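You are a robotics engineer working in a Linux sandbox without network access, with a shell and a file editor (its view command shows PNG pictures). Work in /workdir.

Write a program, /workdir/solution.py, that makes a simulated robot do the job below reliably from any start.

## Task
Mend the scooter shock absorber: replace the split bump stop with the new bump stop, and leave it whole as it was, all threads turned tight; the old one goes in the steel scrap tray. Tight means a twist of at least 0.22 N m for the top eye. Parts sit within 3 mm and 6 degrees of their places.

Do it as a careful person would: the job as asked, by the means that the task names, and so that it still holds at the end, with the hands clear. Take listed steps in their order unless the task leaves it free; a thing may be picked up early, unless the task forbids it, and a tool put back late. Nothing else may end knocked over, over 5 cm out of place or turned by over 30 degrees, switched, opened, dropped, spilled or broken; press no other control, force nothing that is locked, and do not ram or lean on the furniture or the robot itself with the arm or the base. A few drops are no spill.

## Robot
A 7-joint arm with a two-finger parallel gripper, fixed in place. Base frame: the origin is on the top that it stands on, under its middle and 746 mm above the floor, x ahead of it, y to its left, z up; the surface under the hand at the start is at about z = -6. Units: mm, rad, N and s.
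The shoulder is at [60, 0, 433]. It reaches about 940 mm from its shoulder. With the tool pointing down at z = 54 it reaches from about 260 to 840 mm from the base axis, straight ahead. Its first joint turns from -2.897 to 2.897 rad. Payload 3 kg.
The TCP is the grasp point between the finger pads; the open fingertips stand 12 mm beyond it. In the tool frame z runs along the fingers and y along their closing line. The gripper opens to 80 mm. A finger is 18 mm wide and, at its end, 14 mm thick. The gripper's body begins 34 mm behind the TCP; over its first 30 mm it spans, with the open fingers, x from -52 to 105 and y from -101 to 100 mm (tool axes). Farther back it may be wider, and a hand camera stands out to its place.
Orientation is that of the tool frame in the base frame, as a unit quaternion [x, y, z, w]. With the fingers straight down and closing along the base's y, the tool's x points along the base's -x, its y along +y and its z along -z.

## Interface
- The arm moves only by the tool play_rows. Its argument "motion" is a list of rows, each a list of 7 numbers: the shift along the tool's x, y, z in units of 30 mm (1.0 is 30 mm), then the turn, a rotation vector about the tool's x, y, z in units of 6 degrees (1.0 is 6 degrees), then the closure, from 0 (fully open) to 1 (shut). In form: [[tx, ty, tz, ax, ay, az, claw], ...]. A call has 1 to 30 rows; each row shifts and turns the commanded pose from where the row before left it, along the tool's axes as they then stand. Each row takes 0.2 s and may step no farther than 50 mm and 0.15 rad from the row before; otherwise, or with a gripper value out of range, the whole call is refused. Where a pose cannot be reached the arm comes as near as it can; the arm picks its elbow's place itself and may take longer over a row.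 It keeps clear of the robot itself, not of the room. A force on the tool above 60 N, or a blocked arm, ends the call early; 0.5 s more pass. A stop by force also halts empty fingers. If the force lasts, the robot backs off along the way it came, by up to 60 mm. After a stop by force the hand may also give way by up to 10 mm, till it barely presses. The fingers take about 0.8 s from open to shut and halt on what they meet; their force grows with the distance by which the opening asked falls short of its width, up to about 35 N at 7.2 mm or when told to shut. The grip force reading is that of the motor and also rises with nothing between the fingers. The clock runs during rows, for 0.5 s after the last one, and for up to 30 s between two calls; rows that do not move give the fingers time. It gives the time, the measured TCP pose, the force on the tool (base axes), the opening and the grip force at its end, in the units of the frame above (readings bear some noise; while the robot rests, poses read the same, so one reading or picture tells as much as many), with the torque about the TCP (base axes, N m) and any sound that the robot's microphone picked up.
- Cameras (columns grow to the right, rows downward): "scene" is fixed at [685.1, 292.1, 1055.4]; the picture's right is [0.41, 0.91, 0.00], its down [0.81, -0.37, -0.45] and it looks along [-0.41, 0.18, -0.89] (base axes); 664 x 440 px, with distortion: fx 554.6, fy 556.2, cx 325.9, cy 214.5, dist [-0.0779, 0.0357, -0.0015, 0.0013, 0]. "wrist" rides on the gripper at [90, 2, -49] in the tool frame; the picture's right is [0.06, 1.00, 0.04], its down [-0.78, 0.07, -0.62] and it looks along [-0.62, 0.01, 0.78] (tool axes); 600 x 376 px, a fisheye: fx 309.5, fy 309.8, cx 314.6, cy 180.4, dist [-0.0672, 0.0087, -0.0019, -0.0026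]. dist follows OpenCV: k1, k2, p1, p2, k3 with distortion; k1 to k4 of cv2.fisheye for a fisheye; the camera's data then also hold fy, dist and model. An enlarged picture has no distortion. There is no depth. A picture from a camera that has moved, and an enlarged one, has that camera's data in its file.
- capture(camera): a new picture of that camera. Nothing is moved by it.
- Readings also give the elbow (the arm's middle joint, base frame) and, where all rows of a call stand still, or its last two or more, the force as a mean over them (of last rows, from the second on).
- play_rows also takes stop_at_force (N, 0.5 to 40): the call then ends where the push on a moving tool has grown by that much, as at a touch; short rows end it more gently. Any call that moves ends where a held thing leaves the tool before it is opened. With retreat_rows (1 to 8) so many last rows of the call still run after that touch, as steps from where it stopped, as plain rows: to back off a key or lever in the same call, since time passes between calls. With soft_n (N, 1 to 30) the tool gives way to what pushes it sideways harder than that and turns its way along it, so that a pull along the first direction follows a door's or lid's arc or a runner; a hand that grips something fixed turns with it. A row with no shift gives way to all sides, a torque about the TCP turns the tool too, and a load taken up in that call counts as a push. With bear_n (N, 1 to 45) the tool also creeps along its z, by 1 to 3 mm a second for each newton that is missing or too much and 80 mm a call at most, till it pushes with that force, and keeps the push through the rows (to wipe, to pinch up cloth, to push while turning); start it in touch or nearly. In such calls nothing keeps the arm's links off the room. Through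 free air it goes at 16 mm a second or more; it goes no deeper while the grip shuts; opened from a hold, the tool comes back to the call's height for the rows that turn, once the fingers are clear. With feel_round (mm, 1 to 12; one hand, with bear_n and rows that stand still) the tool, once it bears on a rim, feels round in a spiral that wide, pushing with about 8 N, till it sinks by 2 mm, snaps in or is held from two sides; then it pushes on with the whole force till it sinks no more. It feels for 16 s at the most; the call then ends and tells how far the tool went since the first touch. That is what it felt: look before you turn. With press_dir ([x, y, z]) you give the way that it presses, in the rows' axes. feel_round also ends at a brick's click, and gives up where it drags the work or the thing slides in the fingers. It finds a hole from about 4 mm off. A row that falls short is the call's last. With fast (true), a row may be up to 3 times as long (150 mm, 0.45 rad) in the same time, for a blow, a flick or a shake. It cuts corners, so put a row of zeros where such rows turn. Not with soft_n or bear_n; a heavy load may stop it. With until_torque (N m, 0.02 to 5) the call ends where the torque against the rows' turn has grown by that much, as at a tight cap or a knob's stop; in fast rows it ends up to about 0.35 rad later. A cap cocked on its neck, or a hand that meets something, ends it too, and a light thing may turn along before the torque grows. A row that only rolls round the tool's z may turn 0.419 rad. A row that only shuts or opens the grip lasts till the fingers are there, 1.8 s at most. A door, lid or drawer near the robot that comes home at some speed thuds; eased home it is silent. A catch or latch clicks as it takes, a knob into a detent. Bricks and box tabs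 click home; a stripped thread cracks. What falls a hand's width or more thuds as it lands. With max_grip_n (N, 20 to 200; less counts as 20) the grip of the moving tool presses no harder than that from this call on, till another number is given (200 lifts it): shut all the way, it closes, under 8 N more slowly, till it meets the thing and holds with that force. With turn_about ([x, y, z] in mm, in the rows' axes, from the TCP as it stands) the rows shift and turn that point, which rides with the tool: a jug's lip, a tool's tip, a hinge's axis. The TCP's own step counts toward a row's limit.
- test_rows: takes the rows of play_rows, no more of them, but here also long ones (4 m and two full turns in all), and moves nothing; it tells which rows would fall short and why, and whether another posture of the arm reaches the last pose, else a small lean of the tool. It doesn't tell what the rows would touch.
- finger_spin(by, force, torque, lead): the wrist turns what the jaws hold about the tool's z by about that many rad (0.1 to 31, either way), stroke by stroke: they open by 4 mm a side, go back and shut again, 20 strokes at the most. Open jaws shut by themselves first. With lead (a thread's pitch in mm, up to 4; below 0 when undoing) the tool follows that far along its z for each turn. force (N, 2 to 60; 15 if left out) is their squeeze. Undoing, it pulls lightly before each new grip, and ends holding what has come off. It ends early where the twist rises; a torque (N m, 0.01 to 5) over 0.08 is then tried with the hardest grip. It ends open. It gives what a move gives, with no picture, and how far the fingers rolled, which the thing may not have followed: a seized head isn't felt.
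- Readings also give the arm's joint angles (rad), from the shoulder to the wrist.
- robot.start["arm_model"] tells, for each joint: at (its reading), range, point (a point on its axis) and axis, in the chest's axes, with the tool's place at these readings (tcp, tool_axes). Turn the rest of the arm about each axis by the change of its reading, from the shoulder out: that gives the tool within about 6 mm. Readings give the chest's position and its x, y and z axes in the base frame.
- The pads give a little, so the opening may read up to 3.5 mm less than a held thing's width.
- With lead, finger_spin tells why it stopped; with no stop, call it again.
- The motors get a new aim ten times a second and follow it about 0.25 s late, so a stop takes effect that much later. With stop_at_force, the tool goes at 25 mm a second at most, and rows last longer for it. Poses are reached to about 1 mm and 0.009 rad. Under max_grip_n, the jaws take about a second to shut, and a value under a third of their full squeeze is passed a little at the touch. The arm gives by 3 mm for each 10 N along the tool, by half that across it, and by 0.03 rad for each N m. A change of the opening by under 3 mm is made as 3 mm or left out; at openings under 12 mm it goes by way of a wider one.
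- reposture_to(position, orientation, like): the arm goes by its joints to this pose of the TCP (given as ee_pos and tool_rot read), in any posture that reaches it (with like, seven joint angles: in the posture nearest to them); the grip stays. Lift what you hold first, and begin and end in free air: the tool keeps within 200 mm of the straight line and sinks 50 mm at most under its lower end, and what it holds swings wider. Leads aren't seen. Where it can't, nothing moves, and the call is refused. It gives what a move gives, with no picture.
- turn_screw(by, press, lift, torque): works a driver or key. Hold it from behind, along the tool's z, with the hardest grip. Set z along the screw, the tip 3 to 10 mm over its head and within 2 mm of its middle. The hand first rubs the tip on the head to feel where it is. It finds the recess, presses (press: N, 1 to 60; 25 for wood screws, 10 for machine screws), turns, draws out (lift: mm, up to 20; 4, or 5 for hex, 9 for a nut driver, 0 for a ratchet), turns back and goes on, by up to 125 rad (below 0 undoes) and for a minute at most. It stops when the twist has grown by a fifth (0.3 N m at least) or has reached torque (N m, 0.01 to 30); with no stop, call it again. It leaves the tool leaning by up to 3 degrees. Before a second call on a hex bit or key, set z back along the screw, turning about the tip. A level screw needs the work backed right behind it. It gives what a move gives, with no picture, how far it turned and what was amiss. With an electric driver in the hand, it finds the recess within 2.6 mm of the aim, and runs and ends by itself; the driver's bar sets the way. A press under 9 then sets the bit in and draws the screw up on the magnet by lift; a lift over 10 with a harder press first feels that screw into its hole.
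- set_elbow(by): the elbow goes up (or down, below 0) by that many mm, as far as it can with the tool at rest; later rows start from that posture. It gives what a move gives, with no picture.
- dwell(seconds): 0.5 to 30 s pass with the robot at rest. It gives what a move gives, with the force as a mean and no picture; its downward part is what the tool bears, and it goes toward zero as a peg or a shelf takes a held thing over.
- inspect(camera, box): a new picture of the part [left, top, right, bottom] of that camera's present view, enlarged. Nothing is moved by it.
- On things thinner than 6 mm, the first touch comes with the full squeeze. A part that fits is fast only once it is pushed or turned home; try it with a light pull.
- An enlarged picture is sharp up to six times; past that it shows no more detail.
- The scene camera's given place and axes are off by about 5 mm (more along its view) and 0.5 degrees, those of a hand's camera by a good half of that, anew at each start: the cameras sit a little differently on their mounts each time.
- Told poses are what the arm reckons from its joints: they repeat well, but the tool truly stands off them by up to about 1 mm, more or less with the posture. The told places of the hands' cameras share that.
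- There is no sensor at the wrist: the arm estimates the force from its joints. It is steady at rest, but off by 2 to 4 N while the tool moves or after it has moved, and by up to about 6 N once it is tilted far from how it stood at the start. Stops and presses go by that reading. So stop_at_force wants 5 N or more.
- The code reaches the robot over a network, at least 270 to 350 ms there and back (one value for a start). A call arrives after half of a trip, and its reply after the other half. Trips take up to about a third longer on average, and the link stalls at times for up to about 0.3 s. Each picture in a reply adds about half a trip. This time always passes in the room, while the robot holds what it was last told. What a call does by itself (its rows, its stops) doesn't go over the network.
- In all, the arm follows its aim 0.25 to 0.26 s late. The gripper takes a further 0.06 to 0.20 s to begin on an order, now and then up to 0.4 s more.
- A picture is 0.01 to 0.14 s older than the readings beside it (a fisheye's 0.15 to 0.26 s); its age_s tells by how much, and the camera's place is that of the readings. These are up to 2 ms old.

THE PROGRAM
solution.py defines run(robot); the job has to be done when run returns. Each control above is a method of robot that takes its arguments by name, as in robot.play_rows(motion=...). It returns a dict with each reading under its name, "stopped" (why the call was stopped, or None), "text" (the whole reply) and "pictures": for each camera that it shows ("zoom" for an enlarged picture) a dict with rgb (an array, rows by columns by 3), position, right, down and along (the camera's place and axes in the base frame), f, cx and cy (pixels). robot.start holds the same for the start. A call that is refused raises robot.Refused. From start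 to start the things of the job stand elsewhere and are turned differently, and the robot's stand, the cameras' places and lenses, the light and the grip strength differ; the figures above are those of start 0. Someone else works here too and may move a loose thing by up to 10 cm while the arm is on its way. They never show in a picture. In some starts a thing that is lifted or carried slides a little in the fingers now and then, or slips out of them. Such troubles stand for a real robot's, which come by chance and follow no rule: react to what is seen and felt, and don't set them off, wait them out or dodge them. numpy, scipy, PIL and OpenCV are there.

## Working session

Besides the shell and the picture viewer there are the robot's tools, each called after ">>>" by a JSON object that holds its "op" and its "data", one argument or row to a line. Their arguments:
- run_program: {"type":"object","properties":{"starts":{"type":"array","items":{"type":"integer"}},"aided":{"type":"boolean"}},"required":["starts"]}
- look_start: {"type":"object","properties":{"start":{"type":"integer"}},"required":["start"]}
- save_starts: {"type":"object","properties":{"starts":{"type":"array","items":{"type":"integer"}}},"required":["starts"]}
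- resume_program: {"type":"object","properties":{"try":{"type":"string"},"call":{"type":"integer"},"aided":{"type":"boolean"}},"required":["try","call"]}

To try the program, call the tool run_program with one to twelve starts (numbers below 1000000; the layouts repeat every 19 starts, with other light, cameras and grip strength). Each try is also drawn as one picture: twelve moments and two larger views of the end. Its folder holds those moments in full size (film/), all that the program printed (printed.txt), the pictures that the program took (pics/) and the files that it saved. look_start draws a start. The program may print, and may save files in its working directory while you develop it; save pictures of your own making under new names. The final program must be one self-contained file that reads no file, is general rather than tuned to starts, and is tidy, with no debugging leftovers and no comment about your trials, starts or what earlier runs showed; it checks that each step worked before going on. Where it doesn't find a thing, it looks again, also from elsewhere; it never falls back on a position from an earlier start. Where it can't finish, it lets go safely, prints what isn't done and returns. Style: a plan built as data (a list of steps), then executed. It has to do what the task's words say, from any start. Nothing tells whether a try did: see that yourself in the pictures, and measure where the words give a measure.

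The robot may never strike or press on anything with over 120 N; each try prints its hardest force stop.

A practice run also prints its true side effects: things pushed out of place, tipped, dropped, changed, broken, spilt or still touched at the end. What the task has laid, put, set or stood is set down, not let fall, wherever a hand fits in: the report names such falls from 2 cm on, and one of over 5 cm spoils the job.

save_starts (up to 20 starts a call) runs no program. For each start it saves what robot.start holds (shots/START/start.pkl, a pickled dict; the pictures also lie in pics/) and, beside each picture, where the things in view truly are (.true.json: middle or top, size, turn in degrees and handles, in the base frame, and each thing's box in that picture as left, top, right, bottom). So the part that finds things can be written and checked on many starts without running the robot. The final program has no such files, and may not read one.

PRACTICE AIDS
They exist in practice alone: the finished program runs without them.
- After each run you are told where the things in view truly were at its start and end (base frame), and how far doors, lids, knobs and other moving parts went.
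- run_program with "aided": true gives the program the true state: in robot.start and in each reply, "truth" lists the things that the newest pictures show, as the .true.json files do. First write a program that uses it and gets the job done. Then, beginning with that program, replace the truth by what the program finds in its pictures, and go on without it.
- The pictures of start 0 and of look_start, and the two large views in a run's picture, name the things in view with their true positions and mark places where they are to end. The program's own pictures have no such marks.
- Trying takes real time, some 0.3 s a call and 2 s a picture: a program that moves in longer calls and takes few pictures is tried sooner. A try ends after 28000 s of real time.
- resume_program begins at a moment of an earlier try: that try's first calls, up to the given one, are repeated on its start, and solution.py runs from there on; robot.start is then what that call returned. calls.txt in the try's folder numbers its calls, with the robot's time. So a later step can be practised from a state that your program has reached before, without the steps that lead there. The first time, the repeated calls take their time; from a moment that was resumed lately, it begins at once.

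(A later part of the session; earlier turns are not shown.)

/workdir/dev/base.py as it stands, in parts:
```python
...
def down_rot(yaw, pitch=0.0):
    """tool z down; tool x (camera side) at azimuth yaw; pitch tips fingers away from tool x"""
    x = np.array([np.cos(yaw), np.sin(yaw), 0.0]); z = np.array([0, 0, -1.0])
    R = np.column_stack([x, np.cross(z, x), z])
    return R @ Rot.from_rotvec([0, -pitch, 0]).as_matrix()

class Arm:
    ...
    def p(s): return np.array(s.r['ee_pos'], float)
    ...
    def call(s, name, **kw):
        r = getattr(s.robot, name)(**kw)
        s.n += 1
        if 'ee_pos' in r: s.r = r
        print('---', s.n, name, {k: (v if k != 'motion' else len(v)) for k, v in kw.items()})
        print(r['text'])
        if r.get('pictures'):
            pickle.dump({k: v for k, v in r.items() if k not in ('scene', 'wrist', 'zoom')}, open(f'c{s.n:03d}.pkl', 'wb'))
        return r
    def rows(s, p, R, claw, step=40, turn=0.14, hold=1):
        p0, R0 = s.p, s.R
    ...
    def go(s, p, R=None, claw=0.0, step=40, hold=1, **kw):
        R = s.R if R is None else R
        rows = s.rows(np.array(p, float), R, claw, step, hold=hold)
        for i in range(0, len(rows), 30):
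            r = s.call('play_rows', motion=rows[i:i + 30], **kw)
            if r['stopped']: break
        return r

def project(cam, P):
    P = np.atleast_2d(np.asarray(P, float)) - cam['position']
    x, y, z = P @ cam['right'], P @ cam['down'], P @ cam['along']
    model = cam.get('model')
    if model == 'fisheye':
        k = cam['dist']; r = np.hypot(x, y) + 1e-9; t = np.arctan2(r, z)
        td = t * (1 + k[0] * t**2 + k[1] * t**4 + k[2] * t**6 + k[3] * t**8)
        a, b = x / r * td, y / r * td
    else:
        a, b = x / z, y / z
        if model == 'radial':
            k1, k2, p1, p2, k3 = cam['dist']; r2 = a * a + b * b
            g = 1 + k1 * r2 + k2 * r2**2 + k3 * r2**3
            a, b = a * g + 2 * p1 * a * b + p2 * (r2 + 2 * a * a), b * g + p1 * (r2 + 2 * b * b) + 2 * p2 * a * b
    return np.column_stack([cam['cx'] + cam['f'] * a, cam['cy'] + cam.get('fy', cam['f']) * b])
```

```bash
cd /workdir && ls -R runs/002_start0; cat runs/002_start0/calls.txt | cut -c1-200; head -c 6000 runs/002_start0/printed.txt; python3 -c "
from PIL import Image; import glob
for f in sorted(glob.glob('runs/002_start0/pics/*.png')): print(f, Image.open(f).size)"
```

```text
runs/002_start0:
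c001.pkl
c002.pkl
c003.pkl
c004.pkl
c005.pkl
c006.pkl
c008.pkl
c011.pkl
c012.pkl
c015.pkl
calls.txt
film
film.png
pics
printed.txt
solution.py

runs/002_start0/film:
00_0s.png
01_0s.png
02_6s.png
03_6s.png
04_6s.png
05_11s.png
06_11s.png
07_16s.png
08_16s.png
09_16s.png
10_17s.png
11_17s.png

runs/002_start0/pics:
000_scene.json
000_scene.png
000_wrist.json
000_wrist.png
001_zoom.json
001_zoom.png
002_zoom.json
002_zoom.png
003_zoom.json
003_zoom.png
004_zoom.json
004_zoom.png
005_zoom.json
005_zoom.png
006_zoom.json
006_zoom.png
009_wrist.json
009_wrist.png
012_wrist.json
012_wrist.png
014_zoom.json
014_zoom.png
017_wrist.json
017_wrist.png
1 0.2 s inspect
2 0.8 s inspect
3 1.4 s inspect
4 1.9 s inspect
5 2.5 s inspect
6 3.1 s inspect
7 5.9 s play_rows
8 6.3 s capture
9 9.2 s play_rows
10 10.9 s play_rows
11 11.2 s capture
12 11.8 s inspect
13 13.9 s play_rows
14 15.9 s play_rows
15 16.3 s capture
[{'name': 'spring seat', 'centre': [219.0, 372.0, 61.0], 'size': [47.0, 44.0, 10.0], 'yaw': 49.0, 'tilt': 0, 'foot_top_z': [56.0, 66.0]}, {'name': 'new bump stop', 'centre': [250.0, 476.0, 3.0], 'size': [25.0, 24.0, 19.0], 'yaw': 123.0, 'tilt': 0, 'foot_top_z': [-6.0, 12.0]}, {'name': 'dust sleeve', 'centre': [219.0, 372.0, 101.0], 'size': [33.0, 33.0, 71.0], 'yaw': 49.0, 'tilt': 0, 'foot_top_z': [66.0, 137.0]}, {'name': 'coil spring', 'centre': [219.0, 372.0, 106.0], 'size': [46.0, 46.0, 79.0], 'yaw': 49.0, 'tilt': 0, 'foot_top_z': [66.0, 145.0]}, {'name': 'top plate', 'centre': [219.0, 372.0, 151.0], 'size': [50.0, 47.0, 12.0], 'yaw': 49.0, 'tilt': 0, 'foot_top_z': [145.0, 157.0]}, {'name': 'top eye', 'centre': [219.0, 372.0, 181.0], 'size': [31.0, 25.0, 48.0], 'yaw': 49.0, 'tilt': 0, 'foot_top_z': [157.0, 205.0]}, {'name': 'scrap', 'top': [381.0, 664.0, -3.0], 'size': [121.0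, 87.0], 'yaw': 31.0}]
--- 1 inspect {'camera': 'scene', 'box': [190, 30, 440, 240]}
2.08 times; it has an f, cx and cy of its own
--- 2 inspect {'camera': 'scene', 'box': [200, 50, 320, 130]}
5.42 times; it has an f, cx and cy of its own
--- 3 inspect {'camera': 'scene', 'box': [305, 80, 425, 160]}
5.48 times; it has an f, cx and cy of its own
--- 4 inspect {'camera': 'scene', 'box': [195, 100, 315, 195]}
4.61 times; it has an f, cx and cy of its own
--- 5 inspect {'camera': 'scene', 'box': [290, 130, 420, 235]}
4.19 times; it has an f, cx and cy of its own
--- 6 inspect {'camera': 'scene', 'box': [220, 190, 340, 275]}
5.17 times; it has an f, cx and cy of its own
--- 7 play_rows {'motion': 9}
time: 5.9
ee_pos: [218.0, 372.0, 399.8]
tool_rot: [-0.497, 0.868, -0.001, 0.002]
contact_force: [0.1, -0.3, 0.4]
ft_torque: [0.05, 0.02, 0.27]
width: 79.9
grip_force: 0.0
joint angles: [0.962, -0.408, 0.202, 2.574, 0.093, 0.97, 0.056]
elbow: [17.0, -33.2, 754.9]
joints allow a turn about the tool's z of: [2.443, -4.538]
chest position: [0.1, -0.2, 433.0]
chest axes: [[1.0, 0.0001, 0.0], [-0.0001, 1.0, 0.0], [0.0, 0.0, 1.0]]
--- 8 capture {'camera': 'wrist'}
taken
--- 9 play_rows {'motion': 9}
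time: 9.2
ee_pos: [218.9, 371.8, 399.9]
tool_rot: [0.866, -0.501, 0.0, -0.001]
contact_force: [-0.8, 1.6, -0.8]
ft_torque: [-0.39, -0.15, 0.04]
width: 79.9
grip_force: 0.0
joint angles: [1.15, -0.4, 0.016, 2.573, 0.009, 0.967, -0.932]
elbow: [40.0, -42.9, 756.0]
joints allow a turn about the tool's z of: [3.491, -3.491]
chest position: [0.1, -0.2, 433.0]
chest axes: [[1.0, 0.0, 0.0], [0.0, 1.0, 0.0], [0.0, 0.0, 1.0]]
--- 10 play_rows {'motion': 4}
time: 10.9
ee_pos: [218.6, 372.0, 290.1]
tool_rot: [0.865, -0.501, 0.0, 0.003]
contact_force: [0.2, 0.7, 0.9]
ft_torque: [-0.03, -0.04, 0.51]
width: 79.9
grip_force: 0.0
joint angles: [1.138, -0.182, 0.031, 2.691, 0.012, 0.637, -0.932]
elbow: [68.1, 23.1, 759.1]
joints allow a turn about the tool's z of: [3.142, -2.793]
chest position: [0.1, -0.2, 433.0]
chest axes: [[1.0, 0.0, 0.0], [0.0, 1.0, 0.0], [0.0, 0.0, 1.0]]
--- 11 capture {'camera': 'wrist'}
taken
--- 12 inspect {'camera': 'wrist', 'box': [231, 32, 391, 172]}
3.29 times; it has an f, cx and cy of its own
--- 13 play_rows {'motion': 5}
time: 13.9
ee_pos: [274.2, 276.7, 281.1]
tool_rot: [0.839, -0.483, -0.218, -0.125]
contact_force: [-0.4, 0.4, 0.2]
ft_torque: [-0.13, -0.06, 0.12]
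width: 79.9
grip_force: 0.0
joint angles: [1.293, -0.387, -0.546, 2.922, 0.63, 0.515, -1.874]
elbow: [86.1, -63.8, 751.9]
joints allow a turn about the tool's z of: [4.189, -2.967]
chest position: [0.1, -0.2, 433.0]
chest axes: [[1.0, -0.0001, 0.0], [0.0001, 1.0, 0.0], [0.0, 0.0, 1.0]]
--- 14 play_rows {'motion': 6}
time: 15.9
ee_pos: [285.3, 259.0, 120.5]
tool_rot: [0.84, -0.483, -0.213, -0.124]
contact_force: [-0.5, 0.8, 0.3]
ft_torque: [-0.22, -0.2, 0.29]
width: 79.9
grip_force: 0.0
joint angles: [1.503, 0.386, -0.665, 2.698, 1.67, 0.7, -2.824]
elbow: [123.0, 174.9, 701.9]
joints allow a turn about the tool's z of: [4.887, -0.698]
chest position: [0.1, -0.2, 433.0]
chest axes: [[1.0, 0.0, 0.0], [0.0, 1.0, 0.0], [0.0, 0.0, 1.0]]
--- 15 capture {'camera': 'wrist'}
taken
Traceback (most recent call last):
  File "solution.py", line 90, in run
    a.call('inspect', camera='wrist', box=[int(u[0] - 70), max(0, int(u[1] - 60)), int(u[0] + 70), int(u[1] + 60)])
    ~~~~~~^^^^^^^^^^^^^^^^^^^^^^^^^^^^^^^^^^^^^^^^^^^^^^^^^^^^^^^^^^^^^^^^^^^^^^^^^^^^^^^^^^^^^^^^^^^^^^^^^^^^^^^^^
  File "solution.py", line 20, in call
    r = getattr(s.robot, name)(**kw)
Refused: 433 is not a number from 0 to 376
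runs/002_start0/pics/000_scene.png (664, 440)
runs/002_start0/pics/000_wrist.png (600, 376)
runs/002_start0/pics/001_zoom.png (664, 441)
runs/002_start0/pics/002_zoom.png (664, 441)
runs/002_start0/pics/003_zoom.png (664, 441)
runs/002_start0/pics/004_zoom.png (664, 441)
runs/002_start0/pics/005_zoom.png (664, 441)
runs/002_start0/pics/006_zoom.png (664, 441)
runs/002_start0/pics/009_wrist.png (600, 376)
runs/002_start0/pics/012_wrist.png (600, 376)
runs/002_start0/pics/014_zoom.png (600, 600)
runs/002_start0/pics/017_wrist.png (600, 376)
```

View /workdir/runs/002_start0/film.png

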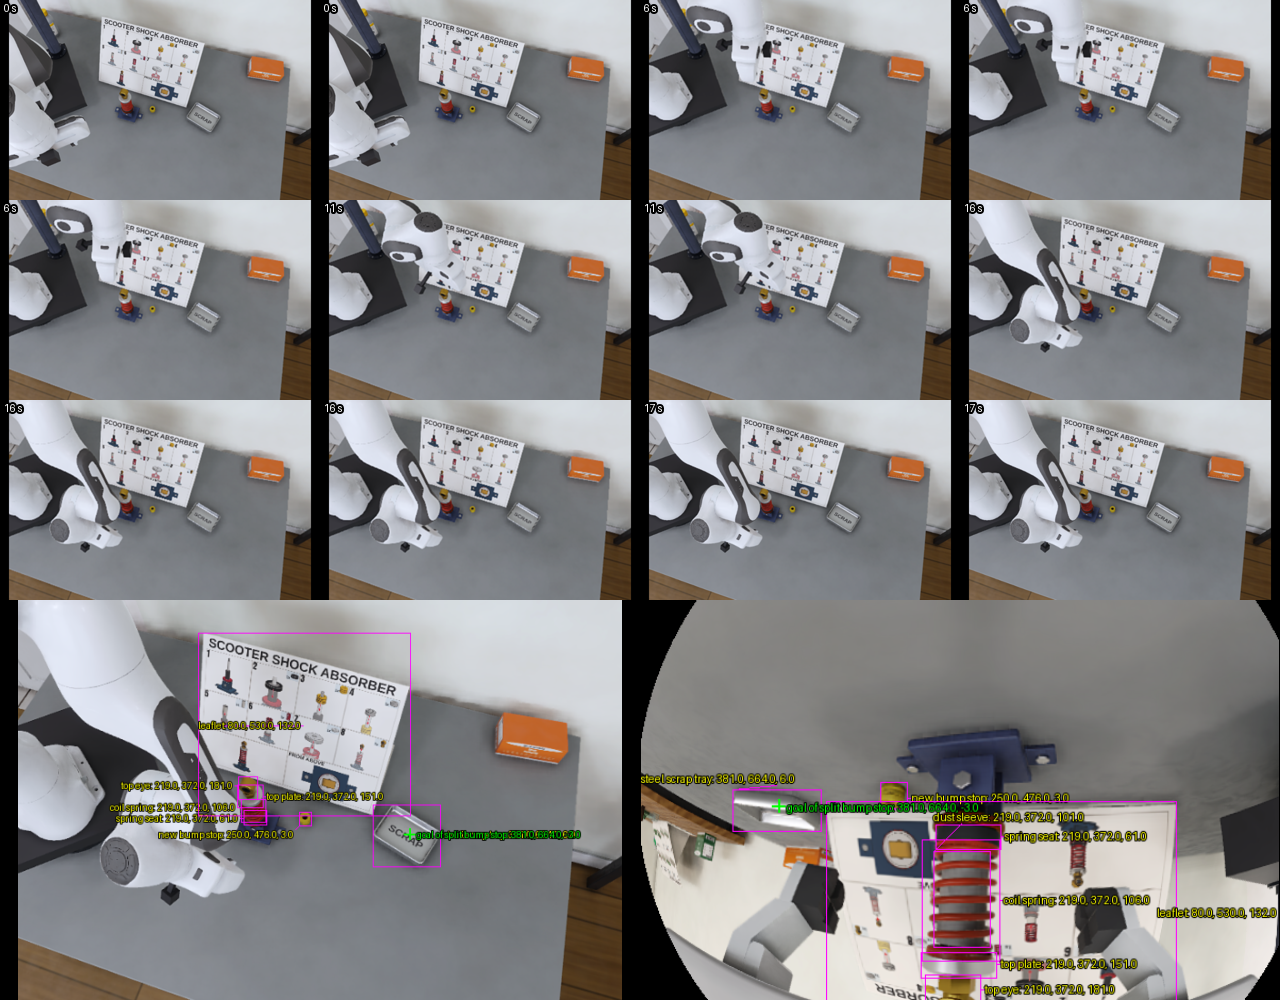

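```bash
cd /workdir && cat > dev/sheet.py <<'EOF'
import sys
from PIL import Image
def sheet(files, out, cols=3, scale=1.0):
    ims=[Image.open(f).convert('RGB') if isinstance(f,str) else Image.fromarray(f) for f in files]
    if scale!=1: ims=[i.resize((int(i.width*scale),int(i.height*scale)),Image.LANCZOS) for i in ims]
    w=max(i.width for i in ims); h=max(i.height for i in ims)
    cols=min(cols,len(ims))
    W=Image.new('RGB',(w*cols,h*((len(ims)+cols-1)//cols)))
    for j,im in enumerate(ims): W.paste(im,((j%cols)*w,(j//cols)*h))
    W.save(out)
if __name__=='__main__':
    sheet(sys.argv[4:],sys.argv[1],int(sys.argv[2]),float(sys.argv[3]))
EOF
P=runs/002_start0/pics; python3 dev/sheet.py dev/a.png 2 1.3 $P/002_zoom.png $P/003_zoom.png $P/004_zoom.png $P/005_zoom.png;  python3 dev/sheet.py dev/b.png 2 1.2 $P/006_zoom.png $P/012_wrist.png $P/014_zoom.png $P/017_wrist.png; cat $P/014_zoom.json $P/012_wrist.json
```

```text
{"position": [260.9, 292.1, 341.4], "right": [-0.8351, -0.5491, -0.033], "down": [-0.447, 0.6425, 0.6224], "along": [-0.3205, 0.5346, -0.782], "f": 1017.4, "cx": 314.1, "cy": 592.4, "age_s": 0.212}{"position": [260.9, 292.1, 341.3], "right": [-0.8351, -0.5491, -0.033], "down": [-0.447, 0.6425, 0.6224], "along": [-0.3206, 0.5345, -0.782], "f": 309.5, "cx": 314.6, "cy": 180.4, "fy": 309.8, "dist": [-0.0672, 0.0087, -0.0019, -0.0026], "model": "fisheye", "age_s": 0.239}
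```

View /workdir/dev/a.png

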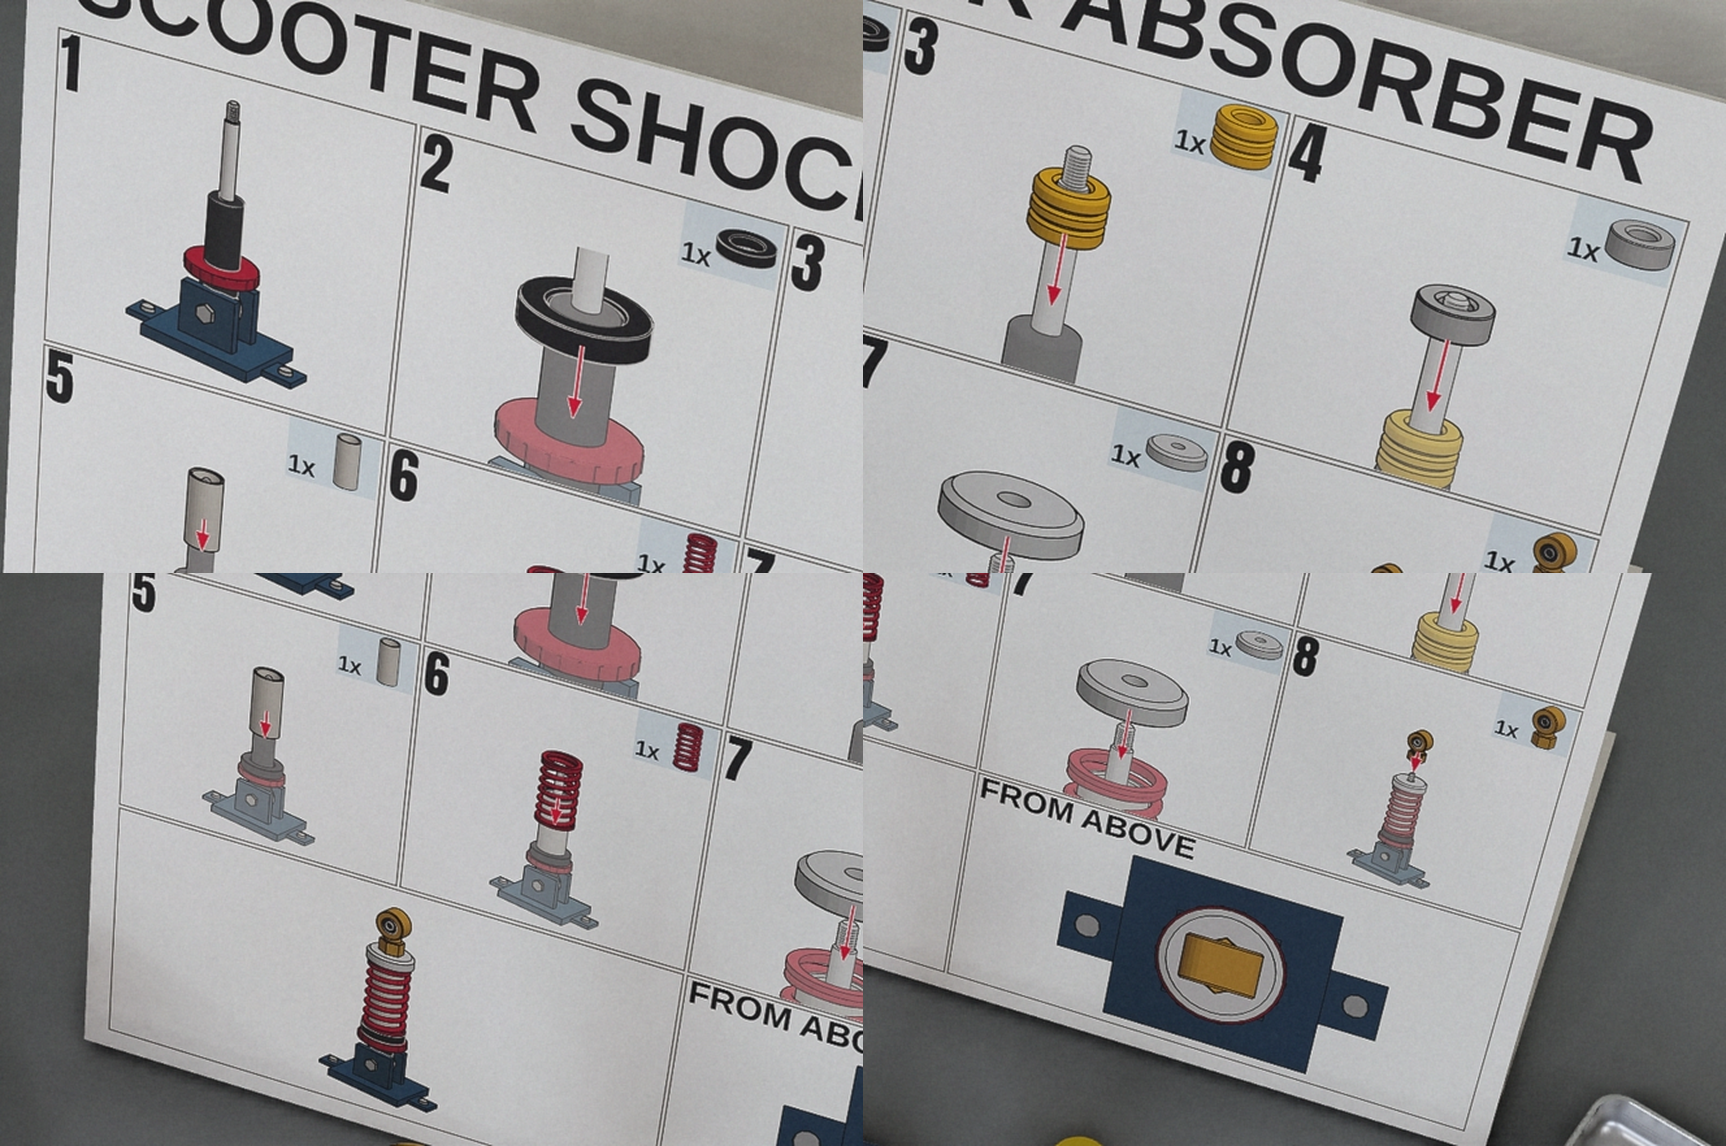

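View /workdir/dev/b.png

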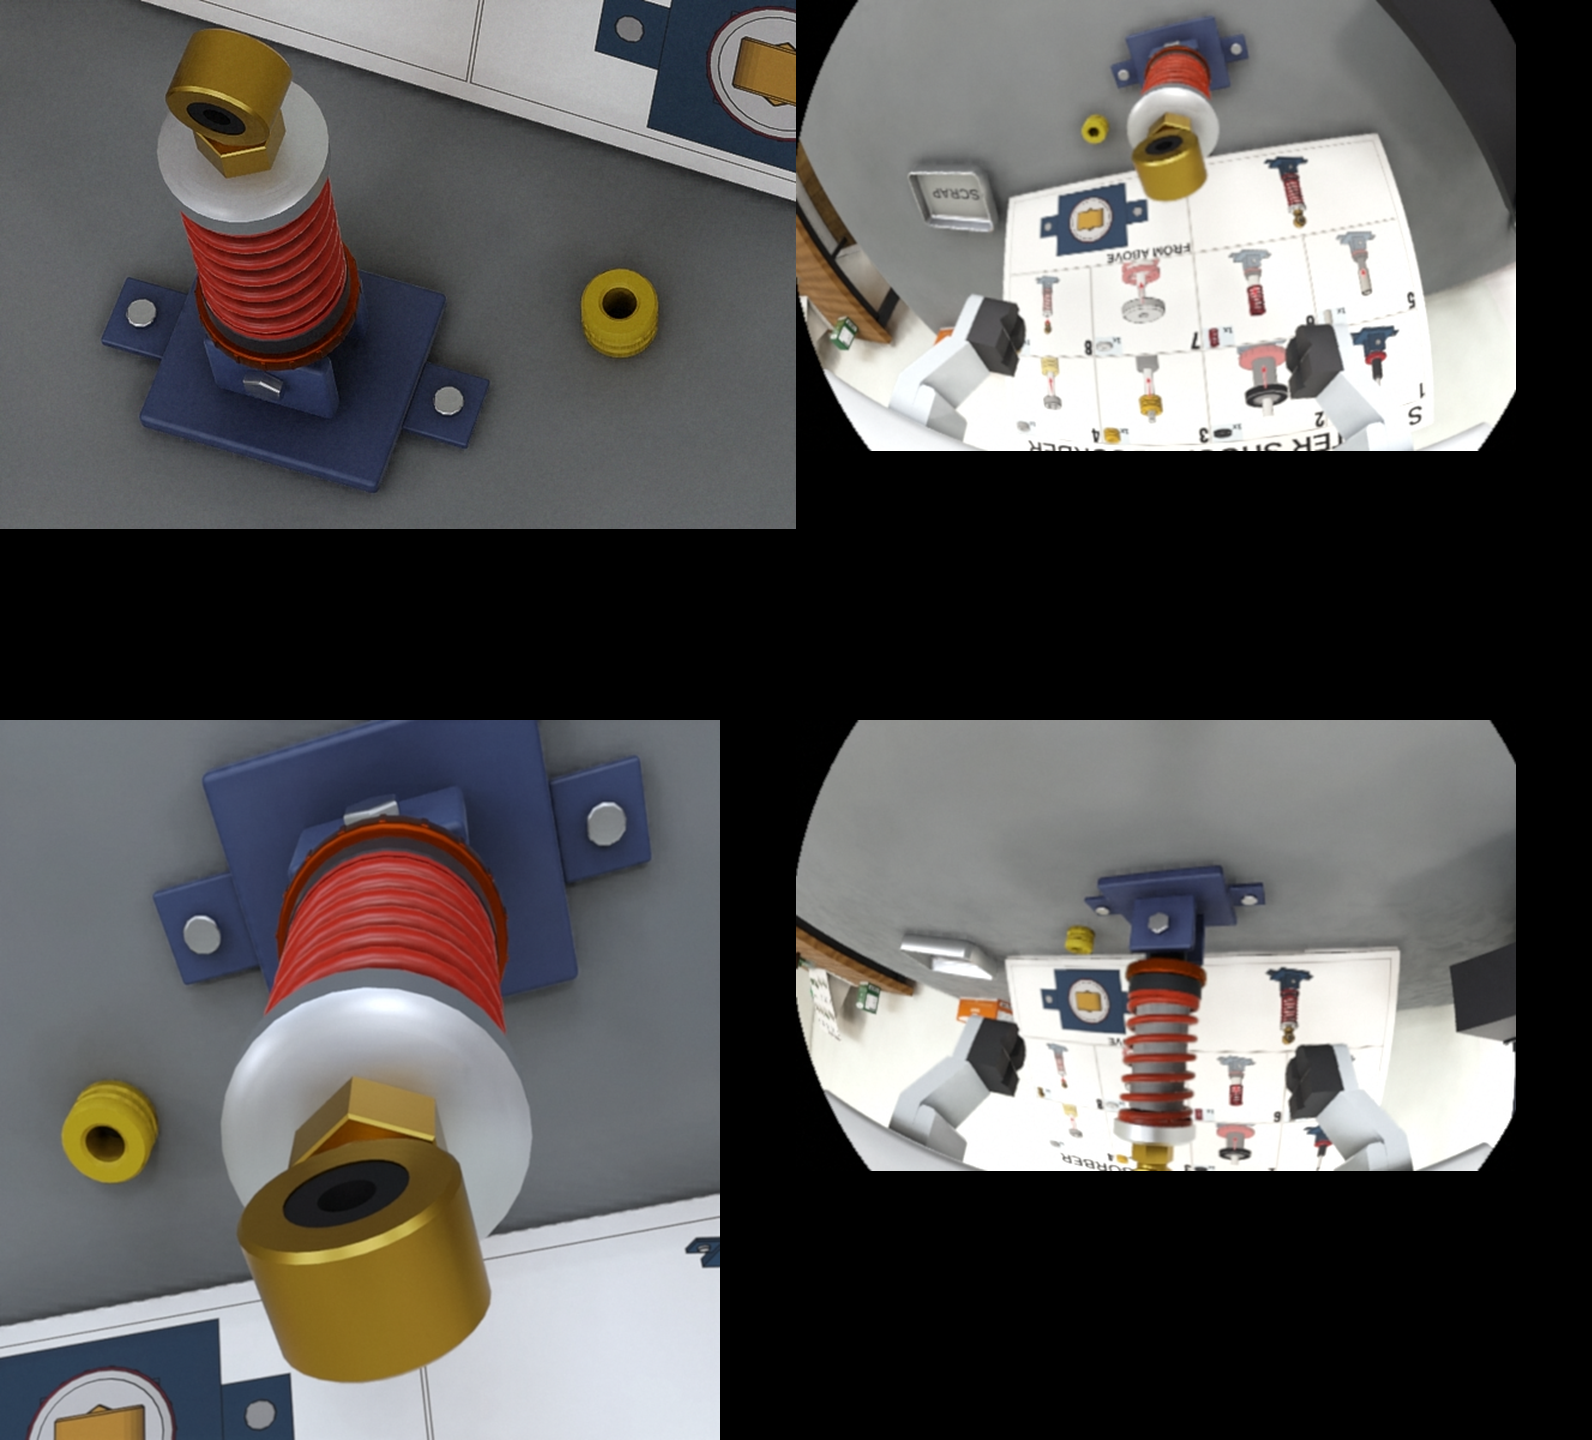

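```bash
cd /workdir && python3 - <<'EOF'
s=open('dev/base.py').read()
a=s.index("        print('---', s.n"); b=s.index("        return r\n    def rows")
s=s[:a]+'''        skip = ('time', 'ee_pos', 'tool_rot', 'contact_force', 'ft_torque', 'width', 'grip_force', 'joint angles', 'elbow', 'chest', 'joints allow', 'taken')
        extra = ' | '.join(l for l in r['text'].split('\\n') if not l.startswith(skip))
        ks = ' '.join(f'{k}={v if k != "motion" else len(v)}' for k, v in kw.items())
        if 'ee_pos' in r:
            R = s.R
            print(f"{s.n} {name} {ks} t={r['time']} p={r['ee_pos']} yaw={np.degrees(np.arctan2(-R[0,1], R[1,1]))%360-180:.1f} zax={np.round(np.degrees(R[:2,2]),2)} F={r['contact_force']} T={r['ft_torque']} w={r['width']} g={r['grip_force']} j7={r['joint angles'][6]} {extra}")
        elif name not in ('capture', 'inspect'):
            print(s.n, name, ks, extra)
        if r.get('pictures'):
            pickle.dump(dict({k: v for k, v in r.items() if k not in ('scene', 'wrist', 'zoom')}, p=s.p, R=s.R, w=s.r['width'], q=s.r['joint angles']), open(f'c{s.n:03d}.pkl', 'wb'))
'''+s[b:]
s=s.replace('''def project(cam, P):''','''    def truth(s, names=None, cam='scene'):
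        r = s.call('capture', camera=cam)
        T = {t['name']: t for t in r['truth']}
        for n, t in T.items():
            if names is None or n in names:
                print('   ', s.n, n, t.get('centre'), t['size'], 'yaw', t['yaw'], 'tilt', t.get('tilt'), t.get('foot_top_z'))
        s.pic = r['pictures'][cam]
        return T
    def zoom(s, cam, P, half):
        c = s.call('capture', camera=cam)['pictures'][cam]
        u = project(c, P)[0]; h, w = c['rgb'].shape[:2]
        u = np.clip(u, half, [w - half, h - half])
        return s.call('inspect', camera=cam, box=[int(u[0] - half), int(u[1] - half), int(u[0] + half), int(u[1] + half)])
    def grip(s, claw, n=1, **kw):
        return s.call('play_rows', motion=[[0.0] * 6 + [claw]] * n, **kw)
    def roll(s, ang, claw, dz=0.0, step=0.4, **kw):
        n = int(np.ceil(abs(ang) / step))
        return s.call('play_rows', motion=[[0, 0, dz / n / 30, 0, 0, ang / n / np.radians(6), claw]] * n, **kw)

def project(cam, P):''')
open('dev/base.py','w').write(s)
EOF
cat dev/base.py > solution.py; cat >> solution.py <<'EOF'

def run(robot):
    a = Arm(robot)
    e = np.array([219., 372, 189.5])
    R = down_rot(np.radians(49))
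    a.go([e[0], e[1], 300], down_rot(np.radians(229)))
    a.grip(0, 3)
    a.grip(0, 3)
    for d in ([0.3, 0, 0], [0.3, 0, 0], [0.3, 0, 0], [-0.3, 0, 0], [-0.3, 0, 0], [-0.3, 0, 0], [0, 1, 0], [0, -1, 0]):
        a.go(a.p + d)
    for i in range(3):
        a.go([e[0], e[1], 230], down_rot(np.radians(229)))
    a.go(e, down_rot(np.radians(229)), claw=0.4)
    a.go(e, down_rot(np.radians(229)), claw=0.4)
    a.zoom('wrist', e, 90)
    a.grip(1)
    a.grip(1, 3)
    a.zoom('wrist', e, 90)
    for i in range(6):
        a.roll(-np.pi / 6, 1)
    a.truth(['top eye', 'top plate'], 'wrist')
    for k in range(2):
        a.grip(0.4)
        a.roll(np.pi, 0.4)
        a.go(e + [0, 0, k + 1], down_rot(np.radians(229)), claw=0.4)
        a.grip(1)
        a.roll(-np.pi, 1)
        a.truth(['top eye', 'top plate'], 'wrist')
EOF
```

```text
(no output)
```

>>> {"op": "run_program", "data": {
  "starts": [0],
  "aided": true
}}

```text
start 0: the program ran to its end; ended at 57 s after 41 calls; force stops 0; side effects: sh eye is still touched; picture: runs/003_start0/film.png
truly, at the start (base frame, mm): spring seat middle [219.0, 372.0, 61.0], turned 49.0 degrees; new bump stop middle [250.0, 476.0, 3.0], turned 123.0 degrees; dust sleeve middle [219.0, 372.0, 101.0], turned 49.0 degrees; coil spring middle [219.0, 372.0, 106.0], turned 49.0 degrees; top plate middle [219.0, 372.0, 151.0], turned 49.0 degrees; top eye middle [219.0, 372.0, 181.0], turned 49.0 degrees; scrap top [381.0, 664.0, -3.0], turned 31.0 degrees
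truly, at the end (base frame, mm): spring seat middle [219.0, 372.0, 61.0], turned 49.0 degrees; new bump stop middle [250.0, 476.0, 3.0], turned 123.0 degrees; dust sleeve middle [219.0, 372.0, 101.0], turned 49.0 degrees; coil spring middle [219.0, 372.0, 106.0], turned 49.0 degrees; top plate middle [219.0, 372.0, 151.0], turned 49.0 degrees; top eye middle [219.0, 372.0, 183.0], turned -130.0 degrees; scrap top [381.0, 664.0, -3.0], turned 31.0 degrees; leaflet middle [80.0, 530.0, 132.0], turned 47.0 degrees; steel scrap tray middle [381.0, 664.0, 6.0], turned 31.0 degrees
 190.4] yaw=-10.4 zax=[-0.01 -0.11] F=[-6.5, -2.6, 4.9] T=[-0.06, -0.16, 0.27] w=20.7 g=35.2 j7=-1.646 
27 play_rows motion=2 t=34.5 p=[217.6, 371.1, 190.4] yaw=19.7 zax=[ 0.02 -0.11] F=[-5.0, -1.7, 4.6] T=[-0.11, -0.15, 0.15] w=20.7 g=34.7 j7=-2.142 
28 play_rows motion=2 t=35.8 p=[217.9, 370.7, 190.5] yaw=49.8 zax=[ 0.05 -0.1 ] F=[-5.8, -5.7, 6.5] T=[0.06, 0.11, 0.18] w=20.7 g=35.0 j7=-2.632 
    29 top plate [219.0, 372.0, 151.0] [50.0, 47.0, 12.0] yaw 49.0 tilt 0 [145.0, 157.0]
    29 top eye [219.0, 372.0, 182.0] [31.0, 25.0, 48.0] yaw -130.0 tilt 0 [158.0, 206.0]
30 play_rows motion=1 t=38.1 p=[217.8, 370.7, 190.4] yaw=50.1 zax=[ 0.05 -0.1 ] F=[-0.3, 0.7, 1.1] T=[-0.08, 0.08, 0.19] w=47.7 g=0.0 j7=-2.635 mean force: [-0.31, 0.65, 1.16]
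31 play_rows motion=8 t=40.5 p=[219.2, 372.0, 189.7] yaw=-131.1 zax=[0.06 0.15] F=[-0.7, 0.8, 0.9] T=[-0.03, -0.07, 0.04] w=47.7 g=0.0 j7=0.38 
32 play_rows motion=2 t=41.9 p=[219.3, 372.0, 190.7] yaw=-130.7 zax=[-0.06 -0.41] F=[-0.3, 0.0, -0.1] T=[0.01, 0.06, -0.12] w=47.7 g=0.1 j7=0.367 
33 play_rows motion=1 t=43.4 p=[219.3, 372.0, 190.6] yaw=-130.7 zax=[-0.06 -0.15] F=[-0.8, 0.4, 0.2] T=[-0.03, 0.04, -0.04] w=20.7 g=35.4 j7=0.367 mean force: [-0.55, 0.25, 0.05]
34 play_rows motion=8 t=45.9 p=[217.6, 370.8, 191.3] yaw=49.5 zax=[0.1  0.05] F=[-6.8, -4.1, 5.8] T=[0.37, 0.04, 0.18] w=20.7 g=35.6 j7=-2.655 
    35 top plate [219.0, 372.0, 151.0] [50.0, 47.0, 12.0] yaw 49.0 tilt 0 [145.0, 157.0]
    35 top eye [219.0, 372.0, 182.0] [31.0, 25.0, 48.0] yaw 49.0 tilt 0 [158.0, 206.0]
36 play_rows motion=1 t=48.3 p=[217.6, 370.8, 191.2] yaw=49.5 zax=[0.1  0.05] F=[-0.5, 0.1, 0.6] T=[0.05, 0.19, 0.16] w=47.7 g=0.0 j7=-2.656 mean force: [-0.8, 0.03, 0.65]
37 play_rows motion=8 t=50.8 p=[218.8, 371.8, 190.3] yaw=-131.4 zax=[0. 0.] F=[-0.6, 1.8, 0.1] T=[-0.24, -0.16, 0.08] w=47.7 g=0.2 j7=0.382 
38 play_rows motion=2 t=52.0 p=[219.0, 372.1, 191.8] yaw=-130.5 zax=[-0.06 -0.15] F=[-0.7, 1.2, 0.9] T=[-0.11, -0.12, -0.11] w=47.7 g=0.1 j7=0.361 
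39 play_rows motion=1 t=53.5 p=[219.1, 372.0, 191.7] yaw=-130.5 zax=[-0.06 -0.15] F=[0.2, 0.9, -0.1] T=[-0.2, -0.04, -0.08] w=20.7 g=34.7 j7=0.363 mean force: [-0.23, 1.08, 0.38]
40 play_rows motion=8 t=56.0 p=[218.1, 371.1, 192.1] yaw=50.1 zax=[0. 0.] F=[-2.1, -4.3, 5.1] T=[0.11, -0.07, 0.09] w=20.7 g=35.4 j7=-2.67 
    41 top plate [219.0, 372.0, 151.0] [50.0, 47.0, 12.0] yaw 49.0 tilt 0 [145.0, 157.0]
    41 top eye [219.0, 372.0, 183.0] [31.0, 25.0, 48.0] yaw -130.0 tilt 0 [159.0, 207.0]
```

```bash
cd /workdir && head -26 runs/003_start0/printed.txt | cut -c1-170; P=runs/003_start0/pics; python3 dev/sheet.py dev/a.png 2 1 $P/*zoom.png
```

```text
1 play_rows motion=10 t=2.7 p=[218.2, 371.7, 300.5] yaw=-131.0 zax=[-0.05  0.1 ] F=[0.0, 0.1, -0.4] T=[-0.08, -0.12, 0.11] w=79.9 g=0.0 j7=0.248 
2 play_rows motion=3 t=4.2 p=[218.5, 371.6, 300.7] yaw=-131.0 zax=[-0.1   0.21] F=[-0.1, 0.2, -0.4] T=[-0.11, -0.14, 0.12] w=79.9 g=0.1 j7=0.246 mean force: [-0.08, 0.18,
3 play_rows motion=3 t=5.6 p=[218.5, 371.6, 300.6] yaw=-131.0 zax=[-0.1   0.21] F=[0.0, 0.3, -0.4] T=[-0.11, -0.12, 0.12] w=79.9 g=0.0 j7=0.246 mean force: [-0.07, 0.21, 
4 play_rows motion=2 t=6.9 p=[218.5, 371.6, 300.6] yaw=-131.0 zax=[-0.1   0.21] F=[-0.2, 0.2, -0.4] T=[-0.1, -0.12, 0.11] w=79.9 g=0.1 j7=0.246 
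5 play_rows motion=2 t=8.2 p=[220.1, 372.1, 300.2] yaw=-131.0 zax=[-0.1   0.21] F=[-0.7, -0.6, 0.2] T=[-0.12, -0.16, 0.06] w=79.9 g=0.1 j7=0.246 
6 play_rows motion=2 t=9.4 p=[220.0, 372.1, 300.2] yaw=-131.0 zax=[-0.1   0.21] F=[-0.7, -0.6, 0.2] T=[-0.12, -0.17, 0.08] w=79.9 g=0.0 j7=0.246 
7 play_rows motion=2 t=10.7 p=[220.0, 372.1, 300.2] yaw=-131.0 zax=[-0.1   0.21] F=[-0.8, -0.6, 0.1] T=[-0.11, -0.18, 0.08] w=79.9 g=0.0 j7=0.246 
8 play_rows motion=2 t=12.0 p=[220.0, 372.1, 300.2] yaw=-131.0 zax=[-0.1   0.21] F=[-0.8, -0.6, 0.2] T=[-0.11, -0.16, 0.08] w=79.9 g=0.1 j7=0.246 
9 play_rows motion=2 t=13.3 p=[219.2, 371.7, 300.2] yaw=-131.0 zax=[-0.1   0.21] F=[-0.5, 0.5, 0.1] T=[-0.08, -0.13, 0.03] w=79.9 g=0.0 j7=0.246 
10 play_rows motion=2 t=14.6 p=[218.6, 372.9, 300.2] yaw=-131.0 zax=[-0.1   0.21] F=[-0.7, 1.1, -0.6] T=[-0.16, -0.11, 0.1] w=79.9 g=0.1 j7=0.25 
11 play_rows motion=2 t=15.9 p=[219.2, 371.5, 300.2] yaw=-131.0 zax=[-0.1   0.21] F=[-0.5, 0.0, 0.5] T=[-0.15, -0.05, 0.16] w=79.9 g=0.1 j7=0.246 
12 play_rows motion=3 t=17.4 p=[219.0, 371.9, 230.3] yaw=-131.1 zax=[-0.1  -0.05] F=[-0.5, -0.3, -0.2] T=[-0.08, -0.11, 0.37] w=79.9 g=0.1 j7=0.304 
13 play_rows motion=2 t=18.6 p=[218.9, 371.9, 230.4] yaw=-131.1 zax=[ 0.35 -0.22] F=[-0.6, 0.2, -0.8] T=[0.01, -0.12, 0.35] w=79.9 g=0.1 j7=0.323 
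14 play_rows motion=2 t=19.9 p=[218.9, 371.8, 229.1] yaw=-131.1 zax=[-0.15  0.06] F=[-1.0, 1.3, -0.8] T=[0.05, -0.22, 0.34] w=79.9 g=0.0 j7=0.305 
15 play_rows motion=2 t=21.2 p=[219.0, 372.6, 189.9] yaw=-131.1 zax=[-0.15  0.06] F=[-0.9, 1.1, -0.9] T=[-0.09, -0.18, 0.25] w=48.1 g=0.0 j7=0.38 
16 play_rows motion=2 t=22.5 p=[219.0, 372.5, 189.9] yaw=-131.1 zax=[-0.15  0.06] F=[-1.0, 1.1, -0.8] T=[-0.09, -0.2, 0.23] w=48.1 g=0.0 j7=0.379 
19 play_rows motion=1 t=25.1 p=[219.5, 372.2, 189.9] yaw=-130.7 zax=[-0.1  -0.05] F=[0.0, 0.9, 0.3] T=[-0.1, -0.18, 0.18] w=20.9 g=35.1 j7=0.372 mean force: [-0.06, 0.71,
20 play_rows motion=3 t=26.6 p=[219.4, 372.2, 189.9] yaw=-130.7 zax=[-0.1  -0.05] F=[-0.4, 1.2, 0.2] T=[-0.09, -0.18, 0.08] w=20.9 g=34.5 j7=0.372 mean force: [-0.27, 1.0
23 play_rows motion=2 t=29.2 p=[219.0, 372.4, 190.0] yaw=-100.3 zax=[-0.09 -0.07] F=[-2.4, 0.4, 3.9] T=[-0.17, -0.15, 0.14] w=20.9 g=35.3 j7=-0.133 
24 play_rows motion=2 t=30.5 p=[218.5, 372.4, 190.1] yaw=-70.4 zax=[-0.07 -0.09] F=[-4.4, 1.2, 4.1] T=[-0.04, -0.15, 0.15] w=20.7 g=35.1 j7=-0.63 
25 play_rows motion=2 t=31.9 p=[217.7, 372.3, 190.3] yaw=-40.2 zax=[-0.04 -0.11] F=[-4.2, 0.4, 3.3] T=[-0.12, 0.07, 0.27] w=20.7 g=34.7 j7=-1.127 
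26 play_rows motion=2 t=33.2 p=[217.5, 371.8, 190.4] yaw=-10.4 zax=[-0.01 -0.11] F=[-6.5, -2.6, 4.9] T=[-0.06, -0.16, 0.27] w=20.7 g=35.2 j7=-1.646 
27 play_rows motion=2 t=34.5 p=[217.6, 371.1, 190.4] yaw=19.7 zax=[ 0.02 -0.11] F=[-5.0, -1.7, 4.6] T=[-0.11, -0.15, 0.15] w=20.7 g=34.7 j7=-2.142 
28 play_rows motion=2 t=35.8 p=[217.9, 370.7, 190.5] yaw=49.8 zax=[ 0.05 -0.1 ] F=[-5.8, -5.7, 6.5] T=[0.06, 0.11, 0.18] w=20.7 g=35.0 j7=-2.632 
    29 top plate [219.0, 372.0, 151.0] [50.0, 47.0, 12.0] yaw 49.0 tilt 0 [145.0, 157.0]
    29 top eye [219.0, 372.0, 182.0] [31.0, 25.0, 48.0] yaw -130.0 tilt 0 [158.0, 206.0]
```

View /workdir/dev/a.png

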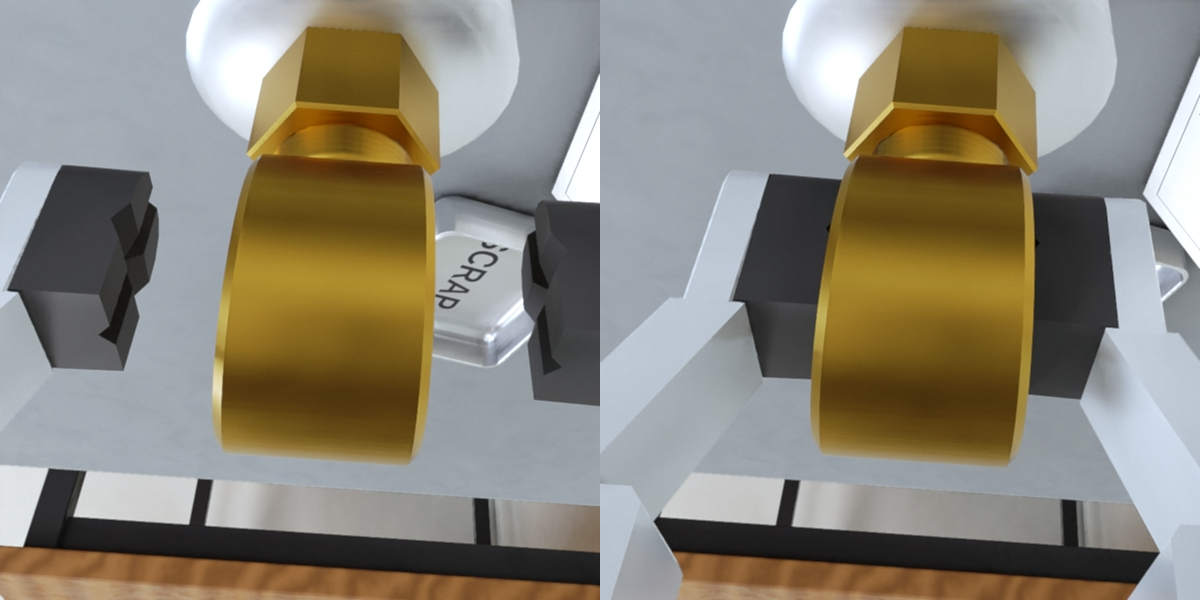

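```bash
cd /workdir && cat dev/base.py > solution.py; cat >> solution.py <<'EOF'

def run(robot):
    a = Arm(robot)
    e = np.array([219., 372, 189.5])
    z = 2.2
    for k in range(16):
        a.grip(0.4)
        a.roll(np.pi, 0.4)
        a.go(e + [0, 0, z], down_rot(np.radians(229)), claw=0.4)
        a.grip(1)
        a.roll(-np.pi, 1, dz=-0.75)
        z += 0.75
        z0 = a.p[2]
        a.go(a.p + [0, 0, 3], claw=1, hold=2)
        dz = a.p[2] - z0
        a.truth(['top eye'], 'wrist')
        if dz > 1.8 and a.r['contact_force'][2] > -4:
            break
        a.go(a.p - [0, 0, 3], claw=1)
    a.go(a.p + [0, 0, 30], claw=1, stop_at_force=10)
    a.truth(['top eye'], 'wrist')
    a.zoom('scene', [219, 372, 180], 45)
    a.zoom('wrist', [219, 372, 180], 60)
EOF
```

```text
(no output)
```

>>> {"op": "resume_program", "data": {
  "try": "runs/003_start0",
  "call": 40,
  "aided": true
}}

```text
start 0: the program ran to its end; ended at 151 s after 61 calls; force stops 0; side effects: sh eye is still touched; picture: runs/004_start0/film.png
truly, at the start (base frame, mm): spring seat middle [219.0, 372.0, 61.0], turned 49.0 degrees; new bump stop middle [250.0, 476.0, 3.0], turned 123.0 degrees; dust sleeve middle [219.0, 372.0, 101.0], turned 49.0 degrees; coil spring middle [219.0, 372.0, 106.0], turned 49.0 degrees; top plate middle [219.0, 372.0, 151.0], turned 49.0 degrees; top eye middle [219.0, 372.0, 181.0], turned 49.0 degrees; scrap top [381.0, 664.0, -3.0], turned 31.0 degrees
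truly, at the end (base frame, mm): spring seat middle [219.0, 372.0, 61.0], turned 49.0 degrees; new bump stop middle [250.0, 476.0, 3.0], turned 123.0 degrees; coil spring middle [219.0, 372.0, 106.0], turned 49.0 degrees; top plate middle [219.0, 372.0, 151.0], turned 49.0 degrees; top eye middle [219.0, 372.0, 220.0], turned 50.0 degrees; scrap top [381.0, 664.0, -3.0], turned 31.0 degrees; leaflet middle [80.0, 530.0, 132.0], turned 47.0 degrees; steel scrap tray middle [381.0, 664.0, 6.0], turned 31.0 degrees
 t=123.2 p=[218.0, 370.7, 195.2] yaw=49.9 zax=[-0.16 -0.2 ] F=[-1.4, 0.9, 1.2] T=[-0.14, 0.07, 0.21] w=47.7 g=0.0 j7=-2.684 mean force: [-1.49, 0.88, 1.35]
42 play_rows motion=8 t=125.6 p=[218.9, 372.0, 195.9] yaw=-131.1 zax=[-0.05  0.1 ] F=[-1.0, 0.5, -0.9] T=[0.02, -0.2, 0.05] w=47.7 g=0.0 j7=0.377 
43 play_rows motion=2 t=126.9 p=[220.0, 371.7, 194.7] yaw=-130.6 zax=[-0.05  0.1 ] F=[-0.9, 0.9, 0.4] T=[-0.07, -0.11, 0.1] w=47.7 g=0.0 j7=0.367 
44 play_rows motion=1 t=128.4 p=[219.5, 372.6, 194.7] yaw=-130.5 zax=[-0.37 -0.3 ] F=[-3.4, 3.6, 0.1] T=[-0.05, -0.19, 0.16] w=20.7 g=35.1 j7=0.363 mean force: [-2.47, 2.85, 0.15]
45 play_rows motion=8 t=130.9 p=[217.7, 370.6, 195.5] yaw=49.2 zax=[ 0.15 -0.06] F=[-6.2, -4.1, 2.0] T=[0.25, -0.05, 0.4] w=20.7 g=34.7 j7=-2.662 
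46 play_rows motion=3 t=132.4 p=[217.6, 370.5, 195.5] yaw=49.2 zax=[-0.01 -0.26] F=[-4.7, 0.2, -7.5] T=[0.06, 0.16, 0.38] w=20.7 g=35.7 j7=-2.667 mean force: [-4.54, -0.62, -7.81]
    47 top eye [219.0, 372.0, 187.0] [31.0, 25.0, 48.0] yaw -131.0 tilt 0 [163.0, 211.0]
48 play_rows motion=2 t=134.2 p=[217.6, 370.5, 195.5] yaw=49.2 zax=[-0.11 -0.3 ] F=[-5.3, -2.9, 0.6] T=[-0.01, 0.25, 0.37] w=20.7 g=35.6 j7=-2.669 
49 play_rows motion=1 t=136.1 p=[217.6, 370.5, 195.4] yaw=49.2 zax=[-0.07 -0.41] F=[-1.2, 1.5, 0.0] T=[-0.23, 0.01, 0.33] w=47.7 g=0.2 j7=-2.665 mean force: [-1.29, 1.29, 0.15]
50 play_rows motion=8 t=138.6 p=[220.0, 372.0, 196.2] yaw=-131.1 zax=[-0.07 -0.41] F=[-1.1, 0.0, -0.5] T=[-0.22, -0.08, 0.28] w=47.7 g=0.1 j7=0.382 
51 play_rows motion=2 t=139.9 p=[218.7, 372.2, 196.0] yaw=-130.6 zax=[0.16 0.2 ] F=[-0.4, 0.5, 1.3] T=[-0.02, -0.04, 0.21] w=47.7 g=0.0 j7=0.379 
52 play_rows motion=1 t=141.4 p=[219.1, 372.0, 196.0] yaw=-130.7 zax=[0.21 0.1 ] F=[0.5, -0.7, 2.0] T=[0.03, -0.12, 0.19] w=20.7 g=35.2 j7=0.382 mean force: [0.07, -0.26, 1.9]
53 play_rows motion=8 t=143.9 p=[218.2, 371.6, 196.3] yaw=49.5 zax=[-0.11 -0.3 ] F=[-0.5, -2.5, 1.2] T=[-0.31, -0.08, 0.22] w=20.7 g=34.6 j7=-2.676 
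54 play_rows motion=3 t=145.3 p=[218.3, 371.6, 198.7] yaw=49.8 zax=[0. 0.] F=[-1.6, -2.0, -0.2] T=[-0.1, -0.12, 0.2] w=20.7 g=34.9 j7=-2.691 mean force: [-1.6, -1.92, -0.13]
    55 top eye [219.0, 372.0, 190.0] [31.0, 25.0, 48.0] yaw 50.0 tilt 0 [166.0, 214.0]
56 play_rows motion=2 stop_at_force=10 t=148.2 p=[218.7, 371.5, 229.2] yaw=49.5 zax=[0.16 0.2 ] F=[-0.4, 0.2, -0.5] T=[0.05, 0.11, 0.1] w=20.7 g=35.0 j7=-2.855 
    57 top eye [219.0, 372.0, 220.0] [31.0, 25.0, 48.0] yaw 50.0 tilt 0 [196.0, 244.0]
```

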